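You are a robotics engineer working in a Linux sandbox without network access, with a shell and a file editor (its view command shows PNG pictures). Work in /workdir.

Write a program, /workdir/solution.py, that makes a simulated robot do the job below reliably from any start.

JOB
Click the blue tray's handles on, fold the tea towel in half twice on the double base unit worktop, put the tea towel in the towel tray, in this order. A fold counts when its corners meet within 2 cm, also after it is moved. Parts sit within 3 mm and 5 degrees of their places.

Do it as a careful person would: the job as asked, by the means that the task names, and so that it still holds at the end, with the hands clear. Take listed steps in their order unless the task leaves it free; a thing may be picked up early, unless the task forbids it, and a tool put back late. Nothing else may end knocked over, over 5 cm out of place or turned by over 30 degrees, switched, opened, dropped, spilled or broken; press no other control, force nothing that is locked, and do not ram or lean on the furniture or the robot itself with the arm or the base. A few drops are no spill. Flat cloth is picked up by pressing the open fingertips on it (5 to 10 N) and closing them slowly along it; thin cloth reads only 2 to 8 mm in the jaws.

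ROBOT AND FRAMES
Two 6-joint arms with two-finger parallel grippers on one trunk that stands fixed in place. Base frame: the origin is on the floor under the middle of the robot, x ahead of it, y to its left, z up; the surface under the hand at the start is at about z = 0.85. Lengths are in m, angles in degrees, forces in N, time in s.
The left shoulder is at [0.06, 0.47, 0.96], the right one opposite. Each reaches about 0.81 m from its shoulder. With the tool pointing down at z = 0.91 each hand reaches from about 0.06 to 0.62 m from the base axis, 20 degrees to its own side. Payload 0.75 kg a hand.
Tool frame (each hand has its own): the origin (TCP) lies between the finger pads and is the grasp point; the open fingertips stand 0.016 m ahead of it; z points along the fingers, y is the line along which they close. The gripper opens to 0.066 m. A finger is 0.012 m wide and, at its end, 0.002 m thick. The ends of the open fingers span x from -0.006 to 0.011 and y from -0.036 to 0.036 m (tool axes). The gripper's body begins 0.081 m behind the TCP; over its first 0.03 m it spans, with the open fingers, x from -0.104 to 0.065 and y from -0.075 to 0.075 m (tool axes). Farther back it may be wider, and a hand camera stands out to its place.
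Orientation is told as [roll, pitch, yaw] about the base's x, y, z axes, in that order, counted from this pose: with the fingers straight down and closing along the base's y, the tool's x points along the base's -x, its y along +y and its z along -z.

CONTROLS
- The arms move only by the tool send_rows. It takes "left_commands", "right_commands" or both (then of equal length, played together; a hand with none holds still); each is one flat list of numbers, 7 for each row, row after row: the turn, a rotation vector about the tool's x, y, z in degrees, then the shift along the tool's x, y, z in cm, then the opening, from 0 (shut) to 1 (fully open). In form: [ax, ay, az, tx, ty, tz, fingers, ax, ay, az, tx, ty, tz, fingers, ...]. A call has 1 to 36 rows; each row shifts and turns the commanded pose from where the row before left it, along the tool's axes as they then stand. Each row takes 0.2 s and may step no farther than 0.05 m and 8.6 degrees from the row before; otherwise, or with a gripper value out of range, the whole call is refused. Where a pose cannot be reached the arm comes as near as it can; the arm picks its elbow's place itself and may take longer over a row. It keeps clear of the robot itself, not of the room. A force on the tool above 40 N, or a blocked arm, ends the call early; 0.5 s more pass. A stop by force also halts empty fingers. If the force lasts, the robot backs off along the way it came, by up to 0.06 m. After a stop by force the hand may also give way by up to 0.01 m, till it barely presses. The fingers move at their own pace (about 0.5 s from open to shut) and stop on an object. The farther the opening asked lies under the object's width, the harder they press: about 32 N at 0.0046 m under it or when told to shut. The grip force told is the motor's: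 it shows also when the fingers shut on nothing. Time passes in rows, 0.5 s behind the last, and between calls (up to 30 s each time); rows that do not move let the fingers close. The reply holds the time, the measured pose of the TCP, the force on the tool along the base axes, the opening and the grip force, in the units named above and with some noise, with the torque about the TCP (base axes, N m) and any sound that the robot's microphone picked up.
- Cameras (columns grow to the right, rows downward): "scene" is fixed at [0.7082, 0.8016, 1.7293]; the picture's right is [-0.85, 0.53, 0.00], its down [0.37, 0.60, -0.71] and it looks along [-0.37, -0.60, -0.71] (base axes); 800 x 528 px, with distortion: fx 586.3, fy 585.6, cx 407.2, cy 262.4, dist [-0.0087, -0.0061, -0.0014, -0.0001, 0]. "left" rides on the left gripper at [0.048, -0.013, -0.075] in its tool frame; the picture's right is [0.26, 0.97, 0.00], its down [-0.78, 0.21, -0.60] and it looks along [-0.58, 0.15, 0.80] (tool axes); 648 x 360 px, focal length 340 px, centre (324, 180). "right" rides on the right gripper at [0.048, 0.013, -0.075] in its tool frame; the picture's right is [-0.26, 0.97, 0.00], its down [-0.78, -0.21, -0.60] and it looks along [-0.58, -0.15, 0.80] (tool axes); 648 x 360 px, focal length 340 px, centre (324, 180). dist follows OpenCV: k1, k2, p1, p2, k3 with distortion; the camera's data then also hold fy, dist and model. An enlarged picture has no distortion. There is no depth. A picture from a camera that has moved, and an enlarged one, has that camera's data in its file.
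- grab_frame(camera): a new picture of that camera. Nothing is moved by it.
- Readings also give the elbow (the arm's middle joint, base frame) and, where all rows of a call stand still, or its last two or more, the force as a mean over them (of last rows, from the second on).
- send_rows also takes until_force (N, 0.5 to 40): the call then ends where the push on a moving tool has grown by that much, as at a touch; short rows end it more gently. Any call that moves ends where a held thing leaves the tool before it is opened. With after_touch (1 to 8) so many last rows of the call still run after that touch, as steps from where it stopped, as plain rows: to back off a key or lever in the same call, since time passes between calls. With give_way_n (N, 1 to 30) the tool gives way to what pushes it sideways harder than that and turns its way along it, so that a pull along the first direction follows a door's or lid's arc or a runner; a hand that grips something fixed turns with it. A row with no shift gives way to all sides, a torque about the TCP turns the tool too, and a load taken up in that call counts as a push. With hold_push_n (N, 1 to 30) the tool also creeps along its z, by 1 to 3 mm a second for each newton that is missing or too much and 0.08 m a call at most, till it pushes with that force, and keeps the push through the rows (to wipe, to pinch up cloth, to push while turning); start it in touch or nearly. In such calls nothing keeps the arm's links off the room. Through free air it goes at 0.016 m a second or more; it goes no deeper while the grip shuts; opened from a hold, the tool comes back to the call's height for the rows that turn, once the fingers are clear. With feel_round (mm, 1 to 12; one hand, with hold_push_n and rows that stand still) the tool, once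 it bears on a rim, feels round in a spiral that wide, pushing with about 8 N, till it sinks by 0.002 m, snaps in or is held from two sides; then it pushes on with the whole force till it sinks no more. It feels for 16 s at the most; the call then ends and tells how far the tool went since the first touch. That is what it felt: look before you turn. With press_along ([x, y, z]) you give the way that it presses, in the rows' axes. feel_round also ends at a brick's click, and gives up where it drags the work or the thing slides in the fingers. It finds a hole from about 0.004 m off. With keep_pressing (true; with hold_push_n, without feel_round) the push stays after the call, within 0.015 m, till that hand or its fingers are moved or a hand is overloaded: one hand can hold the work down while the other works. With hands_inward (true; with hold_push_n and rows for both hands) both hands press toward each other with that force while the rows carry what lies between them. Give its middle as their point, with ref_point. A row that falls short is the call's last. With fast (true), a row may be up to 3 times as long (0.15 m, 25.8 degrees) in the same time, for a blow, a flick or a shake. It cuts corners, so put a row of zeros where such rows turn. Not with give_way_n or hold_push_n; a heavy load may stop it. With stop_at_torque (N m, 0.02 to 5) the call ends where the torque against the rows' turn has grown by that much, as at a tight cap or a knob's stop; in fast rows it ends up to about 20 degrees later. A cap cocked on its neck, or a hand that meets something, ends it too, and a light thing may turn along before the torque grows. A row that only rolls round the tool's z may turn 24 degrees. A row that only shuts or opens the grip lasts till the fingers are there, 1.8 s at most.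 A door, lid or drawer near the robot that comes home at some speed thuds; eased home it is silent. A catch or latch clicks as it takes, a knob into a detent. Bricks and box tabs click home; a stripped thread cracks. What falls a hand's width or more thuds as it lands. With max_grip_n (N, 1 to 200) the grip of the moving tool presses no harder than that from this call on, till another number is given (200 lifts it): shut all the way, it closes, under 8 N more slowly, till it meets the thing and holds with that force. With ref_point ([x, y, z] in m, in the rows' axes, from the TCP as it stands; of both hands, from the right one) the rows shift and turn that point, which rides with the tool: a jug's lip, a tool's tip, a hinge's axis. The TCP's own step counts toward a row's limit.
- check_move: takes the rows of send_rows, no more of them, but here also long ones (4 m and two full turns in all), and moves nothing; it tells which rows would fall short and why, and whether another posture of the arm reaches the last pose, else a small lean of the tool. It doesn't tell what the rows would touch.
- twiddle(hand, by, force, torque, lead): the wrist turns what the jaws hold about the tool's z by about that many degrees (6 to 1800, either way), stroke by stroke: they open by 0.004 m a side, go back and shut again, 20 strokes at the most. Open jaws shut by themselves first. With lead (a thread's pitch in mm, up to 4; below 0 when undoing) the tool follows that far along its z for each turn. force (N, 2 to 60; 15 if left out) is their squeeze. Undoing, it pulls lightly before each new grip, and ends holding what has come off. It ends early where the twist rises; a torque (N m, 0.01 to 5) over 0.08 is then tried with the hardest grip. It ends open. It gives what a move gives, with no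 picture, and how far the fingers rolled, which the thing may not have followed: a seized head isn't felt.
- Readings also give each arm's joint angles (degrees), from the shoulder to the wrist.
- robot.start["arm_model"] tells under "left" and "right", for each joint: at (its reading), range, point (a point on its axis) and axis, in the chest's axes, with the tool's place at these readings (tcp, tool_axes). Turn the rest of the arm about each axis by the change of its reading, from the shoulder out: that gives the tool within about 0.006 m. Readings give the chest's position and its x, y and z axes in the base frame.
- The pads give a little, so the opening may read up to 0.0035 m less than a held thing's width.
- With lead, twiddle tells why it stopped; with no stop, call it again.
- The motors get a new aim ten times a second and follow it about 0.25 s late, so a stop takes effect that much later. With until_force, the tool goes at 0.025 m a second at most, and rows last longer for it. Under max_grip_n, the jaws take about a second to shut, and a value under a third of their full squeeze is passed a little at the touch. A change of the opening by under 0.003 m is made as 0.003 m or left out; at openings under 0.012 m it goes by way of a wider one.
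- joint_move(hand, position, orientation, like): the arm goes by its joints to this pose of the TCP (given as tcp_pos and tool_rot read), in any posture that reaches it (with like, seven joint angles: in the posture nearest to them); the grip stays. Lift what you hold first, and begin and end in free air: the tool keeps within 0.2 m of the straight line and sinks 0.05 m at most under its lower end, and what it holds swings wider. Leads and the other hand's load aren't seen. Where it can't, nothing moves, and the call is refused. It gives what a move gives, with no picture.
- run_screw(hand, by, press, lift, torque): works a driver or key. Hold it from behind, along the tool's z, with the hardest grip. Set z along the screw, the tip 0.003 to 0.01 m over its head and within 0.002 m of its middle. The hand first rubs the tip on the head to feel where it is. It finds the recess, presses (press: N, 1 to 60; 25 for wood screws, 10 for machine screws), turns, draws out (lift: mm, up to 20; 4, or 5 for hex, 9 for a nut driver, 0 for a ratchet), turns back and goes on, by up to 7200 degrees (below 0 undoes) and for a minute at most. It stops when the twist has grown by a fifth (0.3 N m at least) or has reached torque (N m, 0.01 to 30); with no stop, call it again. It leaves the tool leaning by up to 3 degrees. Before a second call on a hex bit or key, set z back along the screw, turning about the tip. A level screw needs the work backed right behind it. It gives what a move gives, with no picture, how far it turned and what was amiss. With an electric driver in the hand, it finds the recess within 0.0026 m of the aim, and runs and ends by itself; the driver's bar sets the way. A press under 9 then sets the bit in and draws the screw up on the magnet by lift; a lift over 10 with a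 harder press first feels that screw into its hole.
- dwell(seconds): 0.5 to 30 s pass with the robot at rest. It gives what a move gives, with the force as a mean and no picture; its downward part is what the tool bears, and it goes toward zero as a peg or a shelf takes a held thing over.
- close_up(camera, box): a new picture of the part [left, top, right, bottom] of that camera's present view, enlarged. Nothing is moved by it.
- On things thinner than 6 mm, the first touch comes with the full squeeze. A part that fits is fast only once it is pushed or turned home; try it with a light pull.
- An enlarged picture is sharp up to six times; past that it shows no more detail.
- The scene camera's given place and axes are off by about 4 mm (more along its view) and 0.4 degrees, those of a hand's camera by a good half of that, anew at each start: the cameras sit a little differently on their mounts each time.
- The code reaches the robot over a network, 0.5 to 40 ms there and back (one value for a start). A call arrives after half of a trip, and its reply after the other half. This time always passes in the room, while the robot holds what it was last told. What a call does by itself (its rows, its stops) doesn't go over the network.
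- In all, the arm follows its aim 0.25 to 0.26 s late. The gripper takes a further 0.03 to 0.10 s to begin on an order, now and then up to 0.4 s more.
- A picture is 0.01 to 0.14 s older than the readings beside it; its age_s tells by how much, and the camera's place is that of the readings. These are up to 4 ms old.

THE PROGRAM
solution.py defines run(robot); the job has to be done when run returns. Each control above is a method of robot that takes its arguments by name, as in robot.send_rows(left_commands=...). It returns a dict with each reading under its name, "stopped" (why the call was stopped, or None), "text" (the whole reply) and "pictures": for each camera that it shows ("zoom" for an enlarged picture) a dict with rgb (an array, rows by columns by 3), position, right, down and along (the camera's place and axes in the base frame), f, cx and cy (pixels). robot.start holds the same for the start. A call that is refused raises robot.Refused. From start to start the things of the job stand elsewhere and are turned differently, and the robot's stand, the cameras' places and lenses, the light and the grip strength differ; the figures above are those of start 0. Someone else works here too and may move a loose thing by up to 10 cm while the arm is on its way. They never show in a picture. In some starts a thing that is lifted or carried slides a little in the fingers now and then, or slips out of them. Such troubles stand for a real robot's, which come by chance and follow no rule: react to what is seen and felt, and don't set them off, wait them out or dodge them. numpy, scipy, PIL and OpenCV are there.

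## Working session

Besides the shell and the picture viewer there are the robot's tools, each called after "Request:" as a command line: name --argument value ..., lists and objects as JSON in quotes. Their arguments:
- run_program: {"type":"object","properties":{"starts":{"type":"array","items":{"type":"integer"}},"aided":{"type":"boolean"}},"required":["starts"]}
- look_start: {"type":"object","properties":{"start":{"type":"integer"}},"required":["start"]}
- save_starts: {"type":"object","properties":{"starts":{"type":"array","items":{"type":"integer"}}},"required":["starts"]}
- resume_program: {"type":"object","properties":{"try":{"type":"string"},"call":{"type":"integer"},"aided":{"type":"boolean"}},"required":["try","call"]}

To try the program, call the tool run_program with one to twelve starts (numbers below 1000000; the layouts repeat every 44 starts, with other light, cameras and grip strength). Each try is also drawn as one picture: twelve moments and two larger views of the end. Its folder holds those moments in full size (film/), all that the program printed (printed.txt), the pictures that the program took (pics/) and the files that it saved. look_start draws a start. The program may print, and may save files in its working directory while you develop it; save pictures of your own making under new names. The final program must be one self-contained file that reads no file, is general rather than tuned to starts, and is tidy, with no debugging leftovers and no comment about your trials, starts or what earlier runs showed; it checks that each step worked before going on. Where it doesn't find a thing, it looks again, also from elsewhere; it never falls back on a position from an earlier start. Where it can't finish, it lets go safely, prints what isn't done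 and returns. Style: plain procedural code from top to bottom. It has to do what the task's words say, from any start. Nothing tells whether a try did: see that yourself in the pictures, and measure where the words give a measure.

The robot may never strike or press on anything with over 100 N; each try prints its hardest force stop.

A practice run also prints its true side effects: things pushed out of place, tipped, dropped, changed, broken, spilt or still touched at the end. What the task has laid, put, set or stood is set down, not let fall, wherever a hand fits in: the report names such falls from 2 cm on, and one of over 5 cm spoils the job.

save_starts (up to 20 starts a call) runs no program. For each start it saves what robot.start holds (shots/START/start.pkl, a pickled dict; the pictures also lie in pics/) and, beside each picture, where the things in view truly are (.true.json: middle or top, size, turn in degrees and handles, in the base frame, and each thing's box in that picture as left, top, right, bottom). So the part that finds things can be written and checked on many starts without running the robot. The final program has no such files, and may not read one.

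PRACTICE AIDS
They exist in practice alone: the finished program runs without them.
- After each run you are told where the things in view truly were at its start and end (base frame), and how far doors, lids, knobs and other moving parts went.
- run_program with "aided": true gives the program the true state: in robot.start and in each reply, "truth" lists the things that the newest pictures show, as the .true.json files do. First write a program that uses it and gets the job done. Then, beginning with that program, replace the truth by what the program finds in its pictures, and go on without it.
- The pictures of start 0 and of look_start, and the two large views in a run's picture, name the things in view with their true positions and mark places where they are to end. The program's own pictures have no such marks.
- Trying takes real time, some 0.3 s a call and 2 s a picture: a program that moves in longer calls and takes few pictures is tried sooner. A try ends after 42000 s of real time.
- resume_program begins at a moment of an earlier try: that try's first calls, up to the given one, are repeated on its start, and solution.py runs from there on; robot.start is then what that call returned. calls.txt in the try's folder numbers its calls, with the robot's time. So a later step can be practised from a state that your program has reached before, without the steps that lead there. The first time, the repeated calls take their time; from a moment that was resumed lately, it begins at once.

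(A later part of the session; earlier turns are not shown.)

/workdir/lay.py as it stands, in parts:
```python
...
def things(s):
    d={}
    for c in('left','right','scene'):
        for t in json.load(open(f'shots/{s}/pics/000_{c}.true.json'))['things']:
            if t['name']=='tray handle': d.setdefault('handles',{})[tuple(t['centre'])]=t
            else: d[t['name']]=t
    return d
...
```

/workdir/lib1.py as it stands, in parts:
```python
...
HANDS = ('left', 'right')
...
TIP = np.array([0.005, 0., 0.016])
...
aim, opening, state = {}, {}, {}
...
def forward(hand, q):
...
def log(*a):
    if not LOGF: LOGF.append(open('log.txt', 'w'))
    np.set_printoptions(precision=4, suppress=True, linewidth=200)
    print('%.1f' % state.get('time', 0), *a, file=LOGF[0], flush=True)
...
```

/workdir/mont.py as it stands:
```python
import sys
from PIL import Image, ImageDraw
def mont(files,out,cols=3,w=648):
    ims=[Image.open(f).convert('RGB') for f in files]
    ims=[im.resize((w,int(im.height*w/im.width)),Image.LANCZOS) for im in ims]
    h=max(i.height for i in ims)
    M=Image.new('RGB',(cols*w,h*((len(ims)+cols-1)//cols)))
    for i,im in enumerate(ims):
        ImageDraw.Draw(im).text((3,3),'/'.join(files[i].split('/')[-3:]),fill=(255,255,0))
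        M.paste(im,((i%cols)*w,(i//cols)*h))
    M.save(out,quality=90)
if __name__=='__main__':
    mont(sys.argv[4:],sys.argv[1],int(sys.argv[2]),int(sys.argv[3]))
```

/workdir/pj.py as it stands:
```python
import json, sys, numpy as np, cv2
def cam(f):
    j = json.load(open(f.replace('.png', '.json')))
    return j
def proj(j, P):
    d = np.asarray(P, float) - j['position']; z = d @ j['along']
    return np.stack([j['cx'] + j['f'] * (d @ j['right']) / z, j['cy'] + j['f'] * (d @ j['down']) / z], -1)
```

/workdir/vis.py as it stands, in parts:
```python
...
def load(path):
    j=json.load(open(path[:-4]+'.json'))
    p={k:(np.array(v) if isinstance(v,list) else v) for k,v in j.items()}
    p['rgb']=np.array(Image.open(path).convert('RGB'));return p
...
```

View /workdir/v/m.jpg

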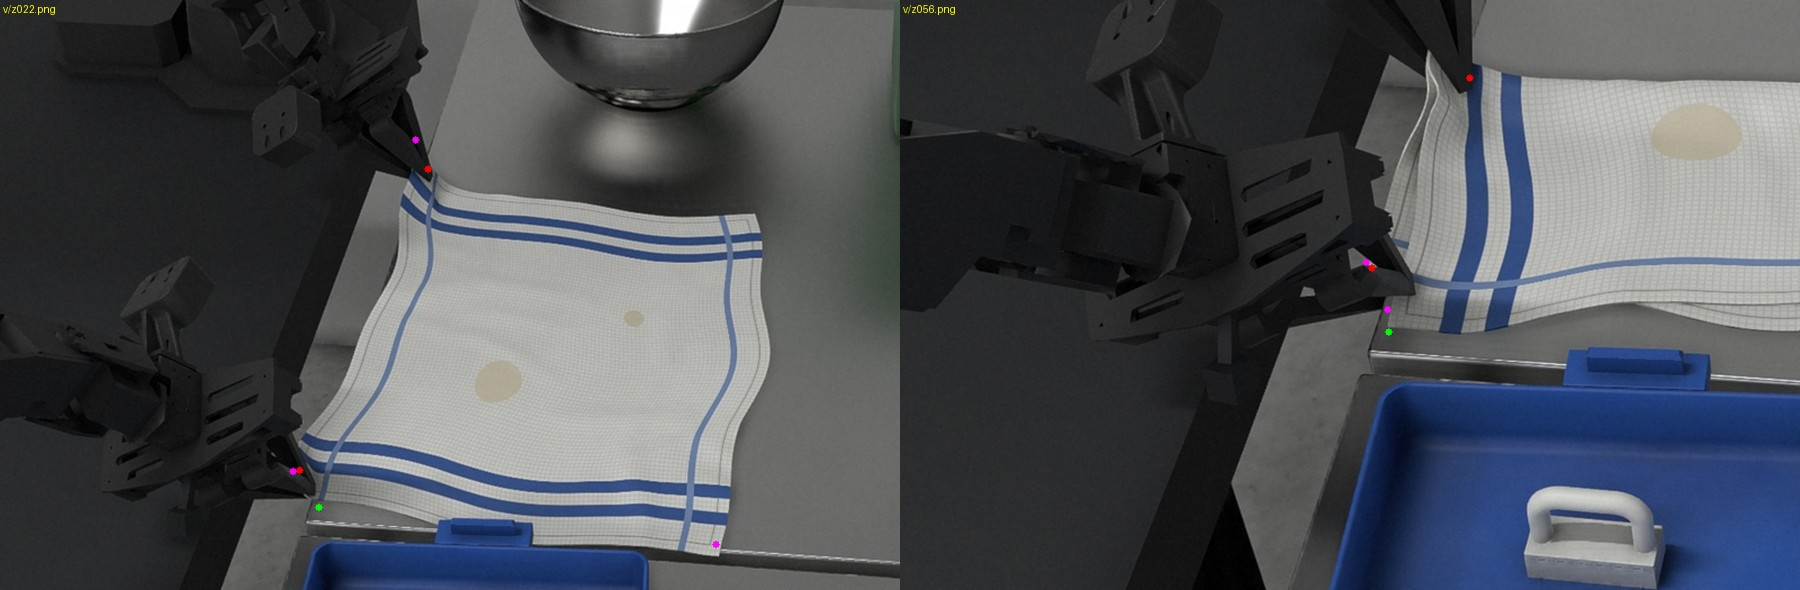

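```bash
cd /workdir; cat lay.py; ls shots/0 shots/0/pics; python3 -c "
import json; print(json.dumps(json.load(open('shots/0/pics/000_scene.true.json')))[:3000])"
```

```text
import json,numpy as np,glob
def things(s):
    d={}
    for c in('left','right','scene'):
        for t in json.load(open(f'shots/{s}/pics/000_{c}.true.json'))['things']:
            if t['name']=='tray handle': d.setdefault('handles',{})[tuple(t['centre'])]=t
            else: d[t['name']]=t
    return d
if __name__=='__main__':
  for s in range(44):
    d=things(s);c=np.array(d['tea towel']['own_corners'])[:,:2];w=d['double base unit worktop']['top'];tr=d['towel tray']
    b=np.array([w[0]-0.168,w[1]+0.205])
    print(s,'wt',w[:2],'NL',c[0],'NR',c[1],'FR',c[2],'rFR %.2f'%np.linalg.norm(c[2]-[0.06,-0.47]),'edge %.3f %.3f'%(c[:2,0].min()-w[0]+0.34,c[1:3,1].min()-w[1]+0.346),'bowl',np.round(d['steel mixing bowl']['centre'][:2]-b,2) if 'steel mixing bowl' in d else '-','tray',tr['centre'][:2],tr['yaw'])
shots/0:
pics
start.pkl

shots/0/pics:
000_left.json
000_left.png
000_left.true.json
000_right.json
000_right.png
000_right.true.json
000_scene.json
000_scene.png
000_scene.true.json
{"time_s": 0.0, "things": [{"name": "towel tray", "centre": [0.385, -0.274, 0.876], "size": [0.276, 0.21, 0.052], "yaw": -87.0, "tilt": 0, "foot_top_z": [0.85, 0.902], "box": [218, 152, 343, 245]}, {"name": "tray handle", "centre": [0.372, -0.219, 0.877], "size": [0.02, 0.053, 0.047], "yaw": -91.0, "tilt": 0, "foot_top_z": [0.854, 0.9], "box": [283, 194, 307, 218]}, {"name": "tray handle", "centre": [0.377, -0.309, 0.877], "size": [0.02, 0.053, 0.047], "yaw": -83.0, "tilt": 0, "foot_top_z": [0.854, 0.9], "box": [265, 174, 290, 198]}, {"name": "tea towel", "centre": [0.467, 0.098, 0.851], "corners": [[0.611, -0.084, 0.852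], [0.606, 0.28, 0.851], [0.305, 0.292, 0.855], [0.31, -0.071, 0.854]], "top_z": 0.856, "own_corners": [[0.305, 0.292, 0.855], [0.31, -0.071, 0.854], [0.611, -0.084, 0.852], [0.606, 0.28, 0.851]], "lies_open": 1.0, "box": [216, 239, 432, 425]}, {"name": "double base unit worktop", "top": [0.598, 0.235, 0.85], "size": [0.692, 0.68], "yaw": -90.0}, {"name": "cloth tray", "top": [0.385, -0.274, 0.854], "size": [0.23, 0.204], "yaw": -87.0}, {"name": "kettle switch", "centre": [0.6, -0.319, 0.888], "handles": [[0.595, -0.32, 0.892]], "moves": "turns", "axis": [0.17, -0.99, 0.0], "pivot": [0.639, -0.312, 0.888], "now": 0.0, "shut_open": [0.0, 14.0], "box": [167, 205, 189, 219]}, {"name": "mug", "centre": [0.59, -0.49, 0.897], "size": [0.116, 0.078, 0.095], "yaw": -120.0, "tilt": 0, "foot_top_z": [0.85, 0.945], "handles": [[0.563, -0.536, 0.905]], "box": [138, 144, 183, 196]}, {"name": "kettle lid", "centre": [0.709, -0.303, 1.065], "handles": [[0.714, -0.288, 1.088]], "moves": "turns", "axis": [0.94, -0.34, 0.0], "pivot": [0.689, -0.358, 1.065], "now": -0.0, "shut_open": [0.0, 82.0], "box": [71, 145, 135, 182]}, {"name": "electric kettle", "centre": [0.699, -0.33, 0.964], "size": [0.219, 0.156, 0.196], "yaw": -110.0, "tilt": 0, "foot_top_z": [0.866, 1.062], "handles": [[0.667, -0.417, 0.979]], "box": [72, 138, 174, 265]}, {"name": "kettle base", "centre": [0.71, -0.3, 0.861], "size": [0.179, 0.179, 0.023], "yaw": -110.0, "tilt": 0, "foot_top_z": [0.85, 0.873], "box": [91, 218, 181, 275]}, {"name": "tumbler", "centre": [0.62, -0.65, 0.896], "size": [0.08, 0.078, 0.092], "yaw": -90.0, "tilt": 0, "foot_top_z": [0.85, 0.942], "box": [112, 116, 153, 163]}]}
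```

```bash
cd /workdir; cat > ov1.py <<'EOF'
import sys,glob,pickle,re; sys.path.insert(0,'/workdir')
from pj import *
import lay
out=[]
for s in (132,179,241):
    w=lay.things(s%44)['double base unit worktop']; print(w)
    near,edge=w['top'][0]-0.34,w['top'][1]-0.346
    L=open('runs/017_start%d/log.txt'%s).read()
    c=np.array(eval(re.search(r'overhang TOWEL (\[\[.*?\]\])',L).group(1)))
    for f in sorted(glob.glob('runs/017_start%d/pics/01[23]_*t.png'%s)):
        j=cam(f); im=cv2.imread(f)
        for y in np.arange(edge,edge+0.69,0.005):
            P=np.array([near,y,0.85])
            if (P-j['position'])@j['along']>0.01: cv2.circle(im,tuple(int(x) for x in proj(j,P)),1,(0,255,0),-1)
        for x in np.arange(near,near+0.4,0.005):
            P=np.array([x,edge,0.85])
            if (P-j['position'])@j['along']>0.01: cv2.circle(im,tuple(int(x) for x in proj(j,P)),1,(0,255,255),-1)
        for P in c:
            if (P-j['position'])@j['along']>0.01: cv2.circle(im,tuple(int(x) for x in proj(j,P)),4,(255,0,255),-1)
        n='v/o%d_%s'%(s,f.split('/')[-1]); cv2.imwrite(n,im); out.append(n)
import os; os.system('python3 mont.py v/m.jpg 2 648 '+' '.join(out))
EOF
python3 ov1.py
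```

```text
{'name': 'double base unit worktop', 'top': [0.598, 0.235, 0.85], 'size': [0.692, 0.68], 'yaw': -90.0}
{'name': 'double base unit worktop', 'top': [0.598, 0.235, 0.85], 'size': [0.692, 0.68], 'yaw': -90.0}
{'name': 'double base unit worktop', 'top': [0.598, 0.185, 0.85], 'size': [0.692, 0.68], 'yaw': -90.0}
```

View /workdir/v/m.jpg

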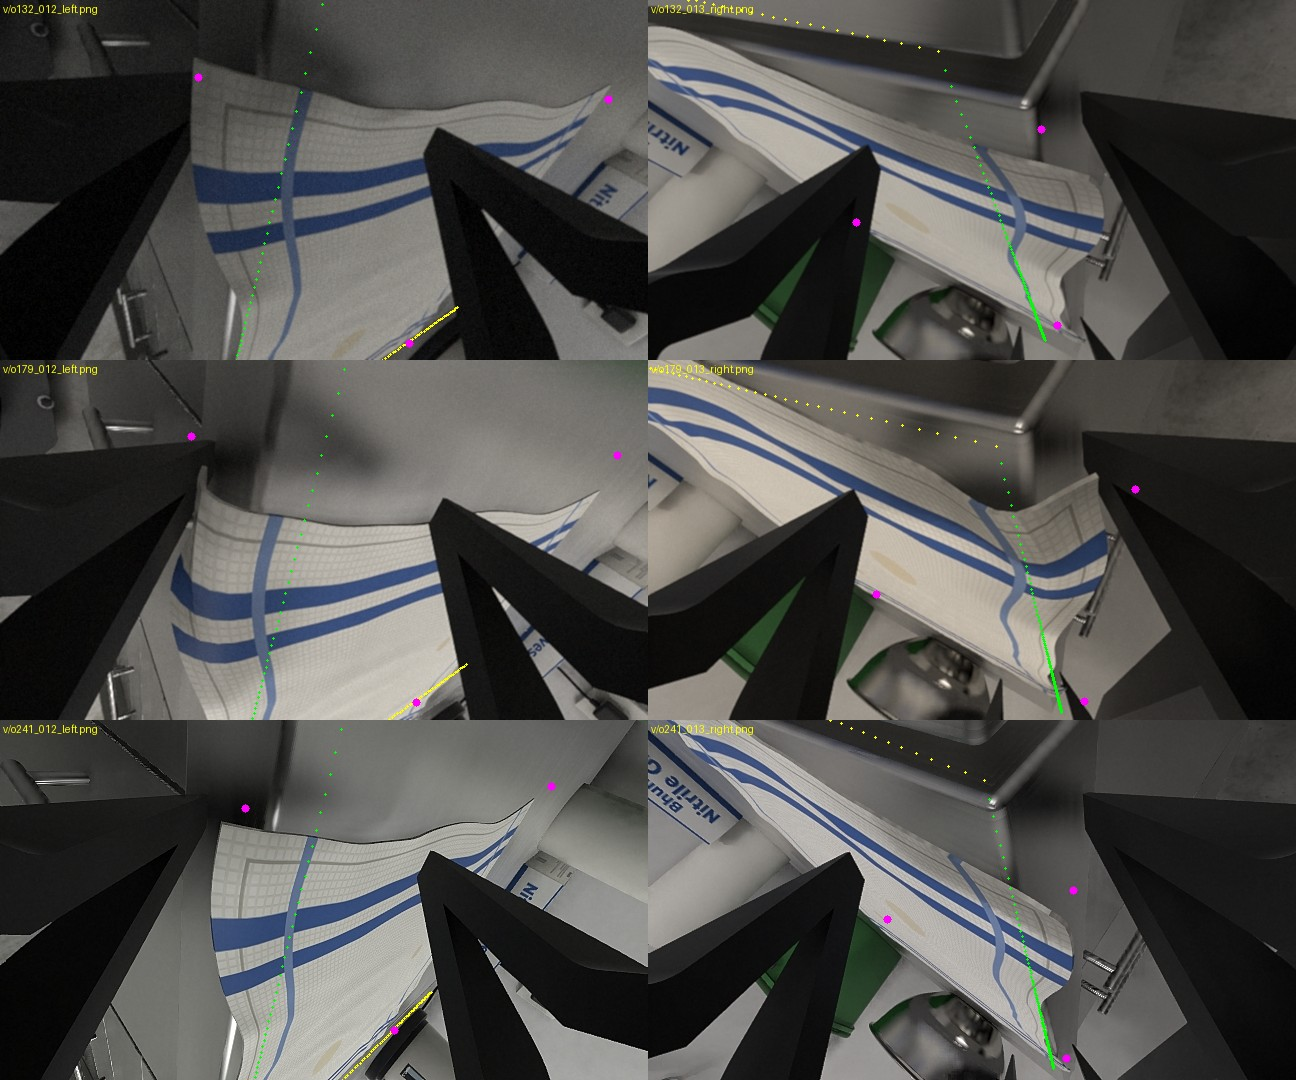

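```bash
cd /workdir; cat > fr2.py <<'EOF'
import pickle, glob, numpy as np, sys
exec(open('lib1.py').read())
np.set_printoptions(precision=2, suppress=True, linewidth=200)
J6=[0,1,3,4,5,6]
for f in sorted(glob.glob('runs/017_start*/rec.pkl'))[:2]:
    model, chest, REC = pickle.load(open(f,'rb'))
    state['arm_model']=model; state['chest position']=chest
    print(f)
    for hand in HANDS:
        prev=None
        for r,t in REC:
            if hand not in r: continue
            a,p,q,F,T,rows=r[hand]
            P,R,J=forward(hand,q)
            e=np.r_[a[0]-p[0], Rot.from_matrix(a[1]@p[1].T).as_rotvec()]
            dq=np.degrees(np.linalg.solve(J,e))
            tau=J.T@np.r_[F,T]
            q=np.array(q)
            mv=(q-prev)[J6] if prev is not None else np.zeros(6)
            prev=q
            print(hand[0],'%5.1f'%t,'z%.3f'%(p[0][2]),'lag',dq,'moved',np.round(mv,1),'tau',tau,'fk',np.round((P-p[0])*1000,1))
    break
EOF
python3 fr2.py | cut -c1-200
```

```text
runs/017_start0/rec.pkl
l   3.6 z0.948 lag [ 0.11  0.55 -0.17 -0.51  0.3   0.29] moved [0. 0. 0. 0. 0. 0.] tau [ 0.13 -0.47 -0.67  0.12 -0.14  0.04] fk [-0.  -0.3  0. ]
l   4.9 z0.885 lag [ 0.38  0.85 -0.34 -0.98  0.55  0.68] moved [  1.5   8.4   2.4  -3.9 -14.6   4.8] tau [ 0.04 -0.76 -0.71 -0.07 -0.07 -0.04] fk [ 0.2 -0.1 -0.1]
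l   5.9 z0.870 lag [ 0.26  1.09 -0.04 -1.02  0.16  0.79] moved [ 0.   1.6  1.1 -0.2 -2.3  0.2] tau [ 0.03 -2.33 -1.36 -0.04  0.3  -0.07] fk [0.3 0.2 0.4]
l   6.8 z0.869 lag [-0.28  1.5  -0.84 -0.37  0.85 -0.15] moved [-3.   4.1 -6.1  7.   8.9 -7.5] tau [ 0.25 -2.33 -0.22 -0.02  0.79  0.06] fk [0.  0.2 0.2]
l   7.9 z0.895 lag [ 0.09 -0.48 -0.21 -0.66  0.44  0.43] moved [ 1.8 -4.3  0.6 -2.9  1.1  3.2] tau [-0.18  0.09 -1.4  -0.1  -0.94 -0.01] fk [-0.1  0.2  0.2]
l   9.2 z0.880 lag [ 0.12  0.68 -0.08 -0.7   0.41  0.8 ] moved [-0.4 -3.6  8.5 -0.2 -6.  -0.3] tau [ 0.09 -0.47 -0.22  0.01  0.18 -0.04] fk [-0.1  0.2 -0.1]
l  10.2 z0.867 lag [ 0.12  1.2   0.29 -0.69  0.25  0.52] moved [ 0.1  1.8  0.6 -0.7 -1.4  1.3] tau [ 0.05 -4.47 -2.01 -0.1   0.74 -0.08] fk [ 0.1 -0.  -0.2]
l  13.0 z0.867 lag [ 0.11  1.08  0.44 -0.52  0.37  0.52] moved [ 0.   0.1 -0.2 -0.2  0.   0. ] tau [-0.08 -4.47 -1.96 -0.19  0.87 -0.02] fk [0.2 0.2 0.1]
l  15.8 z1.161 lag [ 0.23 -0.02 -1.   -0.33  0.59  0.23] moved [  8.5 -15.4 -40.    1.5  56.3   3.5] tau [-0.    0.88  0.46  0.   -0.36 -0.03] fk [0. 0. 0.]
l  18.6 z0.973 lag [-0.32  0.51 -1.02 -0.89  0.41 -0.14] moved [-15.8  23.6   5.5  -0.1 -30.4 -14. ] tau [0.3  0.48 1.89 0.23 1.21 0.07] fk [-0.1  0.2 -0. ]
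l  20.6 z0.921 lag [ 0.36 -0.61  0.01 -0.67  0.65  0.67] moved [  9.4 -12.3  28.1   0.2 -15.2  13. ] tau [ 0.36  0.28 -1.5   0.08 -1.11 -0.07] fk [ 0.1 -0.1  0.1]
l  21.9 z0.899 lag [ 0.25 -0.22  0.39 -0.63  0.55  0.53] moved [ 2.5 -0.3  5.3 -0.1 -5.3  2.8] tau [ 0.16 -0.39 -1.44  0.07 -0.67  0.02] fk [-0.5  0.  -0.4]
l  23.1 z0.878 lag [ 0.14  0.32  0.59 -0.61  0.13  0.37] moved [ 0.3  1.8  2.2 -0.8 -3.6  1.1] tau [ 0.09 -0.81 -0.62 -0.02  0.05 -0.07] fk [-0.4  0.4 -0.5]
l  23.8 z0.872 lag [ 0.11  0.4   0.56 -0.59  0.25  0.34] moved [ 0.   0.7  0.5 -0.1 -1.1  0.1] tau [ 0.04 -0.69 -0.49 -0.07  0.06 -0.02] fk [ 0.   0.4 -0.4]
l  49.8 z0.869 lag [ 0.    0.16  0.21 -0.27  0.12  0.22] moved [ 0.1  0.2  0.3 -0.3  0.1  0.1] tau [ 0.2   0.03  0.16  0.08  0.13 -0.06] fk [0.4 0.1 0.1]
l  50.9 z0.923 lag [-0.04 -0.48 -0.47 -0.07  0.33 -0.33] moved [ 0.1 -5.5 -4.6  0.3 11.2 -0.4] tau [ 0.1   1.02  0.67  0.15 -0.22  0.08] fk [-0.2 -0.1  0.2]
l  53.1 z1.093 lag [ 0.56  0.3  -0.91 -0.24  0.03  0.43] moved [  0.9 -18.9 -13.2   4.3  27.3  46.1] tau [-0.19  0.75  0.9  -0.19 -0.02 -0.06] fk [-0.2  0.1 -0.1]
l  55.7 z0.892 lag [ 0.19  0.54  0.39 -0.82 -0.4   0.76] moved [ -4.   28.4  10.    1.  -61.5  30.6] tau [ 0.36 -1.12 -0.91  0.03 -0.19 -0.05] fk [ 0.1 -0.2 -0. ]
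l  56.7 z0.870 lag [ 0.18  0.39  0.3  -0.72  0.12  0.59] moved [ 0.   2.4  1.5 -0.1 -3.3  0. ] tau [-0.22 -1.03 -1.2  -0.07 -0.37 -0.01] fk [-0.1  0.1 -0.4]
l  60.5 z0.869 lag [ 0.5   0.29  0.34 -0.49 -0.79 -0.11] moved [ -1.4  38.6 -67.6  -0.9  25.9 -71. ] tau [-0.53 -0.35  1.5  -0.16  1.69  0.02] fk [-0.2 -0.2 -0.1]
l  61.2 z0.869 lag [ 0.55  0.29  0.31 -0.66 -0.7   0.47] moved [ 0.3  1.4 -2.6  0.   1.2 -0.1] tau [-0.3   0.26  2.03 -0.12  1.95 -0.05] fk [ 0.1  0.6 -0.6]
l  62.0 z0.869 lag [ 0.52  0.24  0.38 -0.55 -0.67  0.37] moved [ 0.1  0.  -0.1  0.   0.   0. ] tau [-0.73 -0.93  0.16 -0.19  0.65 -0.04] fk [-0.3 -0.3  0.1]
l  63.0 z0.915 lag [ 0.09 -2.15  1.77 -0.58 -0.88 -0.12] moved [ 0.  -4.3  0.4  0.1  1.1  0.1] tau [ 0.31 -0.19 -1.98  0.05 -2.    0.01] fk [-0.1  0.1 -0.2]
l  65.8 z1.095 lag [ 0.18 -0.02 -0.15  0.05  0.78  0.08] moved [  5.3 -66.1  57.6  -0.4  35.8  40.8] tau [-0.3  -0.32 -1.33 -0.29 -0.73 -0.05] fk [ 0.4 -0.  -0.2]
l  68.5 z0.938 lag [ 0.14  0.57 -0.45  0.62 -0.19 -0.94] moved [  8.8  27.5   4.7  14.4 -61.7 -29.7] tau [ 0.24 -0.02  1.42 -0.05  0.91  0.  ] fk [ 0.1 -0.   0.4]
l  69.9 z0.889 lag [-0.11  0.52  0.28 -0.78  0.03  0.59] moved [ -1.    5.8   2.8  -1.  -10.8  -4.3] tau [ 0.38 -0.92 -0.77  0.12 -0.18  0.04] fk [-0.5  0.2 -0.2]
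l  71.1 z0.873 lag [-0.33  1.05  0.88 -0.25  0.22 -0.62] moved [-0.1  1.6  1.3  1.7 -3.1 -1.4] tau [ 0.23 -4.41 -2.78  0.32 -0.56  0.13] fk [-0.3  0.6 -0.4]
l  72.0 z0.872 lag [-0.38  1.15  0.49 -0.32  0.58  0.38] moved [ -4.3   1.5  -2.3  19.8   7.5 -17.5] tau [ 0.67 -4.58 -2.31  0.17 -0.26 -0.15] fk [-0.4 -0.1 -0.3]
l  73.2 z0.892 lag [-0.11 -1.01 -0.27  0.25  0.23 -0.29] moved [  2.2  -2.8  -1.2 -14.2   1.9  13.6] tau [-0.05  1.81  1.44 -0.14  0.35 -0.02] fk [-0.1  0.   0. ]
l  74.5 z0.886 lag [ 0.2   0.44  0.48  0.24 -0.4  -0.12] moved [ 2.8 -0.3  2.5  1.3 -4.   1. ] tau [-0.1  -0.62 -0.42  0.05 -0.11  0.03] fk [-0.4 -0.   0. ]
l  75.7 z0.870 lag [ 0.4   1.29  0.74 -0.71 -0.11  0.39] moved [ 0.   1.5  1.2  2.7 -1.8 -2.5] tau [-0.27 -4.23 -2.82  0.2  -0.63  0.02] fk [-0.6 -0.1 -0.4]
l  78.5 z0.870 lag [-0.11  1.27  0.71  0.27  0.35 -0.58] moved [ 0.4  0.   0.  -0.9 -0.4  0.9] tau [-0.18 -4.59 -2.53  0.18 -0.48  0.01] fk [ 0.2  0.3 -0.1]
l  81.7 z1.230 lag [-0.29  1.47 -1.89  0.48  0.48 -0.08] moved [  8.5 -10.  -58.6 -19.5  66.1  29.1] tau [ 0.03  1.72  2.72 -0.08  1.76 -0.05] fk [-0.4 -0.3 -0.3]
l  84.9 z1.009 lag [ 0.25  0.75 -0.03 -0.27 -0.48  0.03] moved [-27.8   8.8  31.2  18.3 -33.2 -37.4] tau [ 0.18 -0.23  0.22  0.01  0.33 -0.01] fk [ 0.  -0.1 -0.1]
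l  87.3 z0.934 lag [-0.02  0.52  0.02  0.33 -0.15 -0.32] moved [ 18.6 -14.   34.9  -3.9 -25.8  13.4] tau [-0.26 -0.11 -0.92 -0.06 -0.46 -0.06] fk [-0.   0.4  0.2]
l  88.5 z0.912 lag [ 0.05  0.83  0.15  0.8  -0.01 -0.91] moved [ 3.2  1.7  3.1 -0.3 -5.9  2.4] tau [-0.24 -0.65 -0.71 -0.01 -0.22  0.01] fk [-0.1  0.4  0.1]
l  89.8 z0.881 lag [ 0.02  0.96 -0.01  0.99  0.31 -1.16] moved [ 0.1  3.8  1.9  4.9 -4.7 -5.2] tau [-0.07 -0.74 -1.08  0.04 -0.34 -0.01] fk [-0.1  0.5 -0.4]
l  90.5 z0.874 lag [ 0.02  1.33 -0.46  0.13  0.6  -0.25] moved [ 0.   0.6  0.8  1.8 -0.9 -2. ] tau [-0.03 -1.51 -1.19  0.08 -0.28  0.01] fk [ 0.2  0.1 -0.1]
l  92.8 z0.873 lag [-0.01  1.21 -0.45 -0.99  0.12  0.79] moved [ 0.   0.1  0.1  1.2  0.4 -1.2] tau [ 0.17 -1.53 -1.23  0.11 -0.25  0.01] fk [ 0.2  0.6 -0.4]
l  94.0 z0.919 lag [-0.08 -0.17 -1.03 -0.58  0.39  0.7 ] moved [ 0.1 -5.9 -3.8 -9.4 10.6 10. ] tau [-0.04  1.22  0.72 -0.05  0.08 -0.  ] fk [ 0.2 -0.1  0.6]
l  96.8 z1.091 lag [ 0.31 -0.07 -0.92 -0.62  0.73  0.77] moved [-11.6 -19.9 -17.8 -16.2  65.9  30.1] tau [ 0.3   0.55  0.31  0.23 -0.19 -0.05] fk [-0.   0.  -0.2]
r   3.6 z0.953 lag [ 0.28  0.64  0.26  0.85 -1.05 -0.32] moved [0. 0. 0. 0. 0. 0.] tau [-0.61 -0.86 -0.49 -0.23  0.01  0.02] fk [-0.4  0.  -0.6]
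r   4.9 z0.888 lag [ 0.04  0.26  0.62  0.96 -0.58 -0.46] moved [-2.3 12.6 -8.2  4.5 -1.  -3.9] tau [-0.23 -0.6  -0.4   0.01 -0.05  0.1 ] fk [-0.3 -0.2 -0.8]
r   5.9 z0.873 lag [ 0.4   0.65  1.35  0.96 -0.8  -0.46] moved [ 0.   0.9  1.2  0.  -2.4 -0.2] tau [-0.13 -4.21 -2.25  0.02 -0.05  0.02] fk [ 0.2 -0.1 -0.2]
r   6.8 z0.872 lag [ 0.72  0.35  1.6  -0.22 -0.73  0.4 ] moved [  3.   -4.1   7.6  -7.6 -10.4   4.5] tau [-0.54 -6.65 -4.48  0.29 -0.64  0.04] fk [ 0.1 -0.5 -0.1]
r   7.9 z0.901 lag [ 0.01  0.1  -0.3   1.19 -0.31 -0.45] moved [-1.7  0.4 -6.9  3.1 10.8 -2. ] tau [ 0.29  1.03  2.2  -0.02  1.32  0.05] fk [ 0.1 -0.2  0. ]
r   9.2 z0.883 lag [ 0.19  0.09  0.62  0.87 -0.51 -0.4 ] moved [ 1.5 -5.5 13.2 -0.4 -9.3  0.7] tau [-0.23 -0.99 -0.81 -0.07 -0.2   0.  ] fk [ 0.1 -0.  -0.4]
r  10.2 z0.871 lag [ 0.37  0.86  1.01  1.11 -0.43 -0.69] moved [ 0.   0.8  1.4  0.7 -1.9 -0.4] tau [-0.1  -6.   -3.5   0.06 -0.24  0.04] fk [-0.  -0.4 -0.5]
r  13.0 z0.871 lag [ 0.26  0.83  0.99  0.86 -0.02 -0.47] moved [ 0.1  0.   0.   0.3 -0.4 -0.3] tau [-0.62 -4.31 -2.2  -0.05 -0.05  0.02] fk [-0.  -0.3 -0.2]
r  15.8 z1.155 lag [-0.55 -0.78 -1.24  0.84  0.41  0.19] moved [  6.8  -9.8 -40.6  -3.3  50.3  12.4] tau [ 0.04  1.19  0.55 -0.02 -0.19 -0.07] fk [-0.1  0.2 -0.1]
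r  18.6 z0.975 lag [-0.39  0.58 -1.07  0.75 -0.19 -0.36] moved [-16.5  17.7   6.1   2.8 -21.8 -18. ] tau [0.65 0.95 2.36 0.09 1.83 0.08] fk [-0.2  0.5  0.3]
r  20.6 z0.919 lag [ 0.07 -1.27  0.4   0.5  -0.04  0.11] moved [  7.5 -11.8  30.8   0.2 -19.3   2.2] tau [-0.11  0.09 -2.11  0.11 -1.56 -0.04] fk [0.2 0.2 0. ]
r  21.9 z0.896 lag [ 0.11 -0.77  0.22  0.69 -0.1  -0.04] moved [ 1.9 -1.1  6.5 -0.1 -5.8  1.3] tau [-0.1  -0.44 -1.94  0.05 -1.15 -0.06] fk [-0.   0.  -0.4]
r  23.1 z0.886 lag [ 0.12  0.15  0.34  1.03 -0.14 -0.54] moved [ 0.1  0.2  2.   0.7 -3.7 -0.2] tau [-0.11 -0.45 -0.54  0.04 -0.17  0.03] fk [-0.1 -0.3 -0.1]
r  23.8 z0.879 lag [ 0.07  0.22  0.39  1.14 -0.13 -0.74] moved [ 0.   0.6  0.6  0.  -0.8  0. ] tau [ 0.52 -0.97 -0.79  0.23 -0.14  0.01] fk [ 0.  -0.6 -0.3]
r  49.8 z0.874 lag [ 0.07  0.02 -0.25  1.06  0.29 -0.7 ] moved [ 0.   0.3  0.5  0.  -0.3 -0.1] tau [ 0.64 -0.43  0.3   0.22  0.35  0.02] fk [ 0.3 -0.5 -0.5]
r  50.9 z0.922 lag [ 0.13 -1.08 -0.65  0.94  0.2  -0.36] moved [ 0.  -3.4 -4.9 -0.7  9.6  1.4] tau [-0.33  1.81  0.89 -0.19 -0.15 -0.04] fk [0.  0.3 0.1]
r  53.1 z1.061 lag [-0.61 -0.39 -0.6   0.65  0.58 -0.02] moved [ -4.5 -24.6   5.6  -7.8  27.9  50.4] tau [ 0.02  0.62  0.03  0.   -0.39 -0.08] fk [0.2 0.1 0.1]
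r  55.7 z0.889 lag [ 0.15  0.04  0.42  0.96 -0.51 -0.66] moved [  7.4  29.6  -4.4  -0.6 -47.5 -43.8] tau [ 0.04 -0.4  -0.35  0.01 -0.08  0.02] fk [ 0.1 -0.4 -0.3]
r  56.7 z0.873 lag [ 0.14  0.59  0.67  0.88 -0.28 -0.37] moved [ 0.   1.4  1.   0.1 -2.6 -0.2] tau [-0.28 -3.42 -1.77 -0.05 -0.14  0.04] fk [ 0.4  0.1 -0.2]
r  60.5 z0.873 lag [ 0.99  0.65  0.39  0.79 -0.05  0.25] moved [  0.7  10.5 -18.6   0.5   8.2  71.3] tau [-0.72 -3.31 -0.24 -0.22  0.91 -0.08] fk [-0.2 -0.3 -0.3]
r  61.2 z0.873 lag [ 1.19  0.15  1.23  0.93 -0.04  0.06] moved [ 0.9  0.   0.  -0.7 -0.4  1.8] tau [-1.37 -5.8  -4.79 -0.39 -1.62 -0.04] fk [ 0.6 -0.1  0.1]
r  62.0 z0.873 lag [ 1.11 -0.01  1.44  0.93  0.17  0.02] moved [ 0.4 -0.6  1.1 -0.1 -0.8  0.4] tau [-1.61 -5.54 -4.8  -0.46 -1.74 -0.04] fk [0.2 0.1 0.5]
r  63.0 z0.917 lag [-0.31 -1.43 -0.15  0.86 -0.33 -0.57] moved [-0.1 -1.  -7.7  0.8 12.3 -1.4] tau [ 0.44  1.24  0.29  0.13 -0.26  0.03] fk [-0.3  0.  -0.5]
r  65.8 z1.064 lag [-0.67 -0.42  0.13  0.59  0.19 -0.67] moved [ -9.2 -39.8  27.9   0.   31.2 -27.4] tau [ 0.2  -0.13 -1.47  0.16 -0.97  0.01] fk [ 0.1  0.1 -0.4]
r  68.5 z0.935 lag [-0.53  0.3  -0.29  1.14 -0.07 -1.22] moved [ -7.2  27.9  -7.1  36.  -28.9 -92.9] tau [ 0.72  0.35  1.66 -0.21  1.06  0.04] fk [-0.1 -0.   0.1]
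r  69.9 z0.884 lag [-0.19  0.14  0.56  1.08 -0.37 -0.68] moved [-2.  11.4 -9.   1.4  3.  -1.4] tau [-0.11 -1.02 -0.38  0.09  0.18  0.04] fk [-0.1  0.   0.1]
r  71.1 z0.871 lag [ 0.02  0.73  0.49  0.37 -0.43 -0.19] moved [-0.1  1.   1.2  0.9 -1.6 -1.9] tau [-0.66 -4.06 -1.97  0.42  0.19 -0.04] fk [-0.2  0.2 -0.3]
r  72.0 z0.868 lag [ 0.25  0.2   0.94  0.42 -1.12 -0.85] moved [  1.   -4.7   9.    2.  -11.6  -7.3] tau [-0.26 -5.4  -2.69  0.68  0.7   0.14] fk [-0.   0.2  0.1]
r  73.2 z0.893 lag [-0.24 -0.32 -0.37  0.55  0.04  0.07] moved [-0.5 -0.1 -5.1 -2.7  8.6  6.2] tau [ 0.06  0.28  1.15 -0.27  0.68 -0.01] fk [-0.1 -0.4 -0.6]
r  74.5 z0.880 lag [ 0.21  0.2   0.52  0.93 -0.43 -0.51] moved [ 1.1 -3.5  8.9  2.6 -7.3 -4.4] tau [-0.24 -1.19 -0.58  0.09  0.06 -0.  ] fk [-0.1 -0.1 -0.1]
r  75.7 z0.867 lag [ 0.58  1.08  0.78  0.76 -0.59 -0.75] moved [-0.1  1.   1.1  1.3 -1.4 -1.5] tau [-0.58 -5.41 -1.48  0.33  0.87 -0.  ] fk [-0.2  0.4 -0. ]
r  78.5 z0.867 lag [ 0.9   0.69  1.26  0.35  0.12 -0.54] moved [-0.3  0.4 -0.4  0.4 -0.7 -0.2] tau [-0.98 -3.71 -2.27  0.46 -0.3   0.01] fk [-0.7  0.2 -0.6]
r  81.7 z1.218 lag [-0.41 -0.82 -0.4   0.96 -0.1  -0.06] moved [  4.1 -14.7 -46.6 -11.1  48.   37.6] tau [ 0.05  1.09  1.01 -0.29  0.46 -0.05] fk [ 0.1 -0.1 -0.4]
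r  84.9 z0.997 lag [-0.44  0.26 -0.76  1.04 -0.15 -0.44] moved [ -8.7  27.1   2.2   7.5 -31.4 -30.9] tau [ 0.55  0.38  1.87 -0.27  1.84  0.06] fk [0.  0.2 0.4]
r  87.3 z0.916 lag [-0.11 -0.73 -0.64  1.08  0.58 -0.71] moved [ 11.  -15.7  38.9  -2.7 -11.7   6.9] tau [-1.03  0.38 -1.67  0.05 -1.39  0.02] fk [ 0.3 -0.2 -0.6]
r  88.5 z0.895 lag [ 0.17 -0.93  0.52  1.3  -0.03 -0.89] moved [ 0.9 -0.9  6.1  2.5 -5.  -3.5] tau [-0.34 -0.36 -1.63  0.24 -0.92 -0.01] fk [-0.1 -0.2 -0.2]
r  89.8 z0.887 lag [ 0.33  0.35  0.25  1.38 -0.21 -0.98] moved [ 0.1  0.   2.2  3.3 -2.7 -4. ] tau [ 0.05 -0.7  -0.46  0.13  0.01  0.03] fk [-0.2  0.3  0.3]
r  90.5 z0.879 lag [ 0.3   0.33  0.34  1.17 -0.15 -0.82] moved [ 0.   0.8  0.4  0.5 -0.6 -0.9] tau [-0.13 -1.22 -0.88  0.18 -0.09  0.02] fk [-0.1  0.2  0.2]
r  92.8 z0.877 lag [ 0.19  0.31 -0.16  1.    0.36 -0.62] moved [ 0.1  0.1  0.4  0.1 -0.4 -0.1] tau [-0.24 -0.69 -0.84  0.12 -0.27 -0.01] fk [-0.1  0.2 -0.1]
r  94.0 z0.923 lag [ 0.1  -0.91 -0.8   0.82  0.51 -0.17] moved [ 0.1 -4.1 -3.5 -4.8  7.1  7.4] tau [-0.51  1.11  0.44 -0.27 -0.28 -0.02] fk [-0.1  0.3  0.2]
r  96.8 z1.059 lag [-0.71 -0.69 -0.5   0.55  0.2  -0.01] moved [  0.5 -25.8   1.9 -37.1  36.6  90.3] tau [ 0.28  0.85  0.52  0.18 -0.23 -0.06] fk [0.1 0.1 0.2]
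```

```bash
cd /workdir; cat > fr3.py <<'EOF'
import pickle, glob, numpy as np, sys
exec(open('lib1.py').read())
np.set_printoptions(precision=2, suppress=True, linewidth=200)
J6=[0,1,3,4,5,6]
ALL=[]
for f in sorted(glob.glob('runs/01[67]_start*/rec.pkl')):
    model, chest, REC = pickle.load(open(f,'rb'))
    state['arm_model']=model; state['chest position']=chest
    for hand in HANDS:
        D=[]
        for r,t in REC:
            if hand not in r: continue
            a,p,q,F,T,rows=r[hand]
            if len(rows)<2: continue
            P,R,J=forward(hand,q)
            if (p[0]+p[1]@TIP)[2]<0.872 or abs(q[5])<15: continue
            e=np.r_[a[0]-p[0], Rot.from_matrix(a[1]@p[1].T).as_rotvec()]
            dq=np.degrees(np.linalg.solve(J,e))
            e=np.r_[rows[-1][0]-rows[0][0], Rot.from_matrix(rows[-1][1]@rows[0][1].T).as_rotvec()]
            mv=np.degrees(np.linalg.solve(J,e))
            if np.linalg.norm(rows[-1][0]-a[0])>1e-6: continue
            D.append((dq,mv,J,np.array(q)))
        if len(D)<8: continue
        dq=np.array([d[0] for d in D]); mv=np.array([d[1] for d in D])
        out=[]
        for j in range(6):
            ok=np.abs(mv[:,j])>1.2
            if ok.sum()<5: out.append((np.nan,)*3); continue
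            A=np.c_[np.ones(ok.sum()),np.sign(mv[ok,j])]
            c=np.linalg.lstsq(A,dq[ok,j],rcond=None)[0]
            out.append((c[0],c[1],np.std(A@c-dq[ok,j])))
        out=np.array(out); ALL.append(out)
        if '017' in f: print(f[5:17],hand[0],len(D),'b',out[:,0],'d',out[:,1],'sd',out[:,2])
ALL=np.array(ALL); print('d mean',np.nanmedian(ALL[:,:,1],0),'d sd',np.nanstd(ALL[:,:,1],0),'b sd',np.nanstd(ALL[:,:,0],0),'res',np.nanmedian(ALL[:,:,2],0))
EOF
python3 fr3.py | cut -c1-170
```

```text
017_start0/r l 20 b [ 0.07  0.07 -0.42 -0.18  0.26  0.09] d [-0.01  0.65  0.54  0.08  0.19  0.2 ] sd [0.24 0.54 0.33 0.47 0.32 0.43]
017_start0/r r 19 b [-0.38 -0.21 -0.2   0.9  -0.03 -0.32] d [0.18 0.57 0.39 0.25 0.15 0.34] sd [0.19 0.27 0.33 0.1  0.36 0.23]
017_start109 l 18 b [-0.26 -0.57  0.07  1.2  -0.16 -0.54] d [0.36 0.57 0.54 0.17 0.26 0.53] sd [0.28 0.46 0.37 0.4  0.2  0.32]
017_start109 r 18 b [-0.05 -0.7   0.34  0.42 -0.35 -0.16] d [0.25 0.59 0.46 0.31 0.29 0.35] sd [0.08 0.34 0.33 0.1  0.27 0.15]
017_start132 l 15 b [ -3.44  -0.15  -2.17  16.83   1.58 -22.03] d [ 3.91  0.53  2.16 17.13  1.95 22.59] sd [ 8.67  0.67  7.07 62.68  7.43 57.98]
017_start132 r 13 b [ 0.96 -0.42  0.58   nan -0.04 -0.05] d [-0.42  0.75 -0.66   nan  0.41  0.54] sd [0.87 0.73 1.71  nan 0.53 0.37]
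017_start179 l 15 b [ 0.39 -0.1  -0.18 -0.53 -0.06  0.49] d [0.41 0.62 0.38 0.26 0.28 0.55] sd [0.34 0.71 0.67 0.18 0.5  0.24]
017_start179 r 15 b [-0.14 -0.69  0.35  0.46 -0.46 -0.2 ] d [0.15 0.66 0.42 0.29 0.37 0.27] sd [0.11 0.38 0.31 0.2  0.27 0.28]
017_start241 l 15 b [ 0.01 -0.7   0.39   nan -0.42 -0.23] d [0.27 0.79 0.46  nan 0.26 0.39] sd [0.38 0.77 0.71  nan 0.59 0.45]
017_start241 r 15 b [ 0.08 -0.63  0.05  0.38 -0.19  0.02] d [0.35 0.82 0.55 0.18 0.22 0.36] sd [0.19 0.61 0.39 0.48 0.32 0.3 ]
017_start47/ l 20 b [ 0.11  0.   -0.23 -0.44  0.12  0.36] d [0.   0.5  0.7  0.25 0.35 0.36] sd [0.36 0.45 0.48 0.58 0.48 0.54]
017_start47/ r 20 b [-0.17 -0.31 -0.02  0.7  -0.17 -0.25] d [0.32 0.72 0.7  0.16 0.37 0.42] sd [0.28 0.47 0.51 0.15 0.31 0.21]
d mean [0.23 0.59 0.55 0.23 0.29 0.37] d sd [ 2.82 10.45 23.76  6.46  6.65 10.29] b sd [ 0.97 21.42 50.94 14.37 22.81 21.36] res [0.28 0.51 0.47 0.28 0.39 0.33]
```

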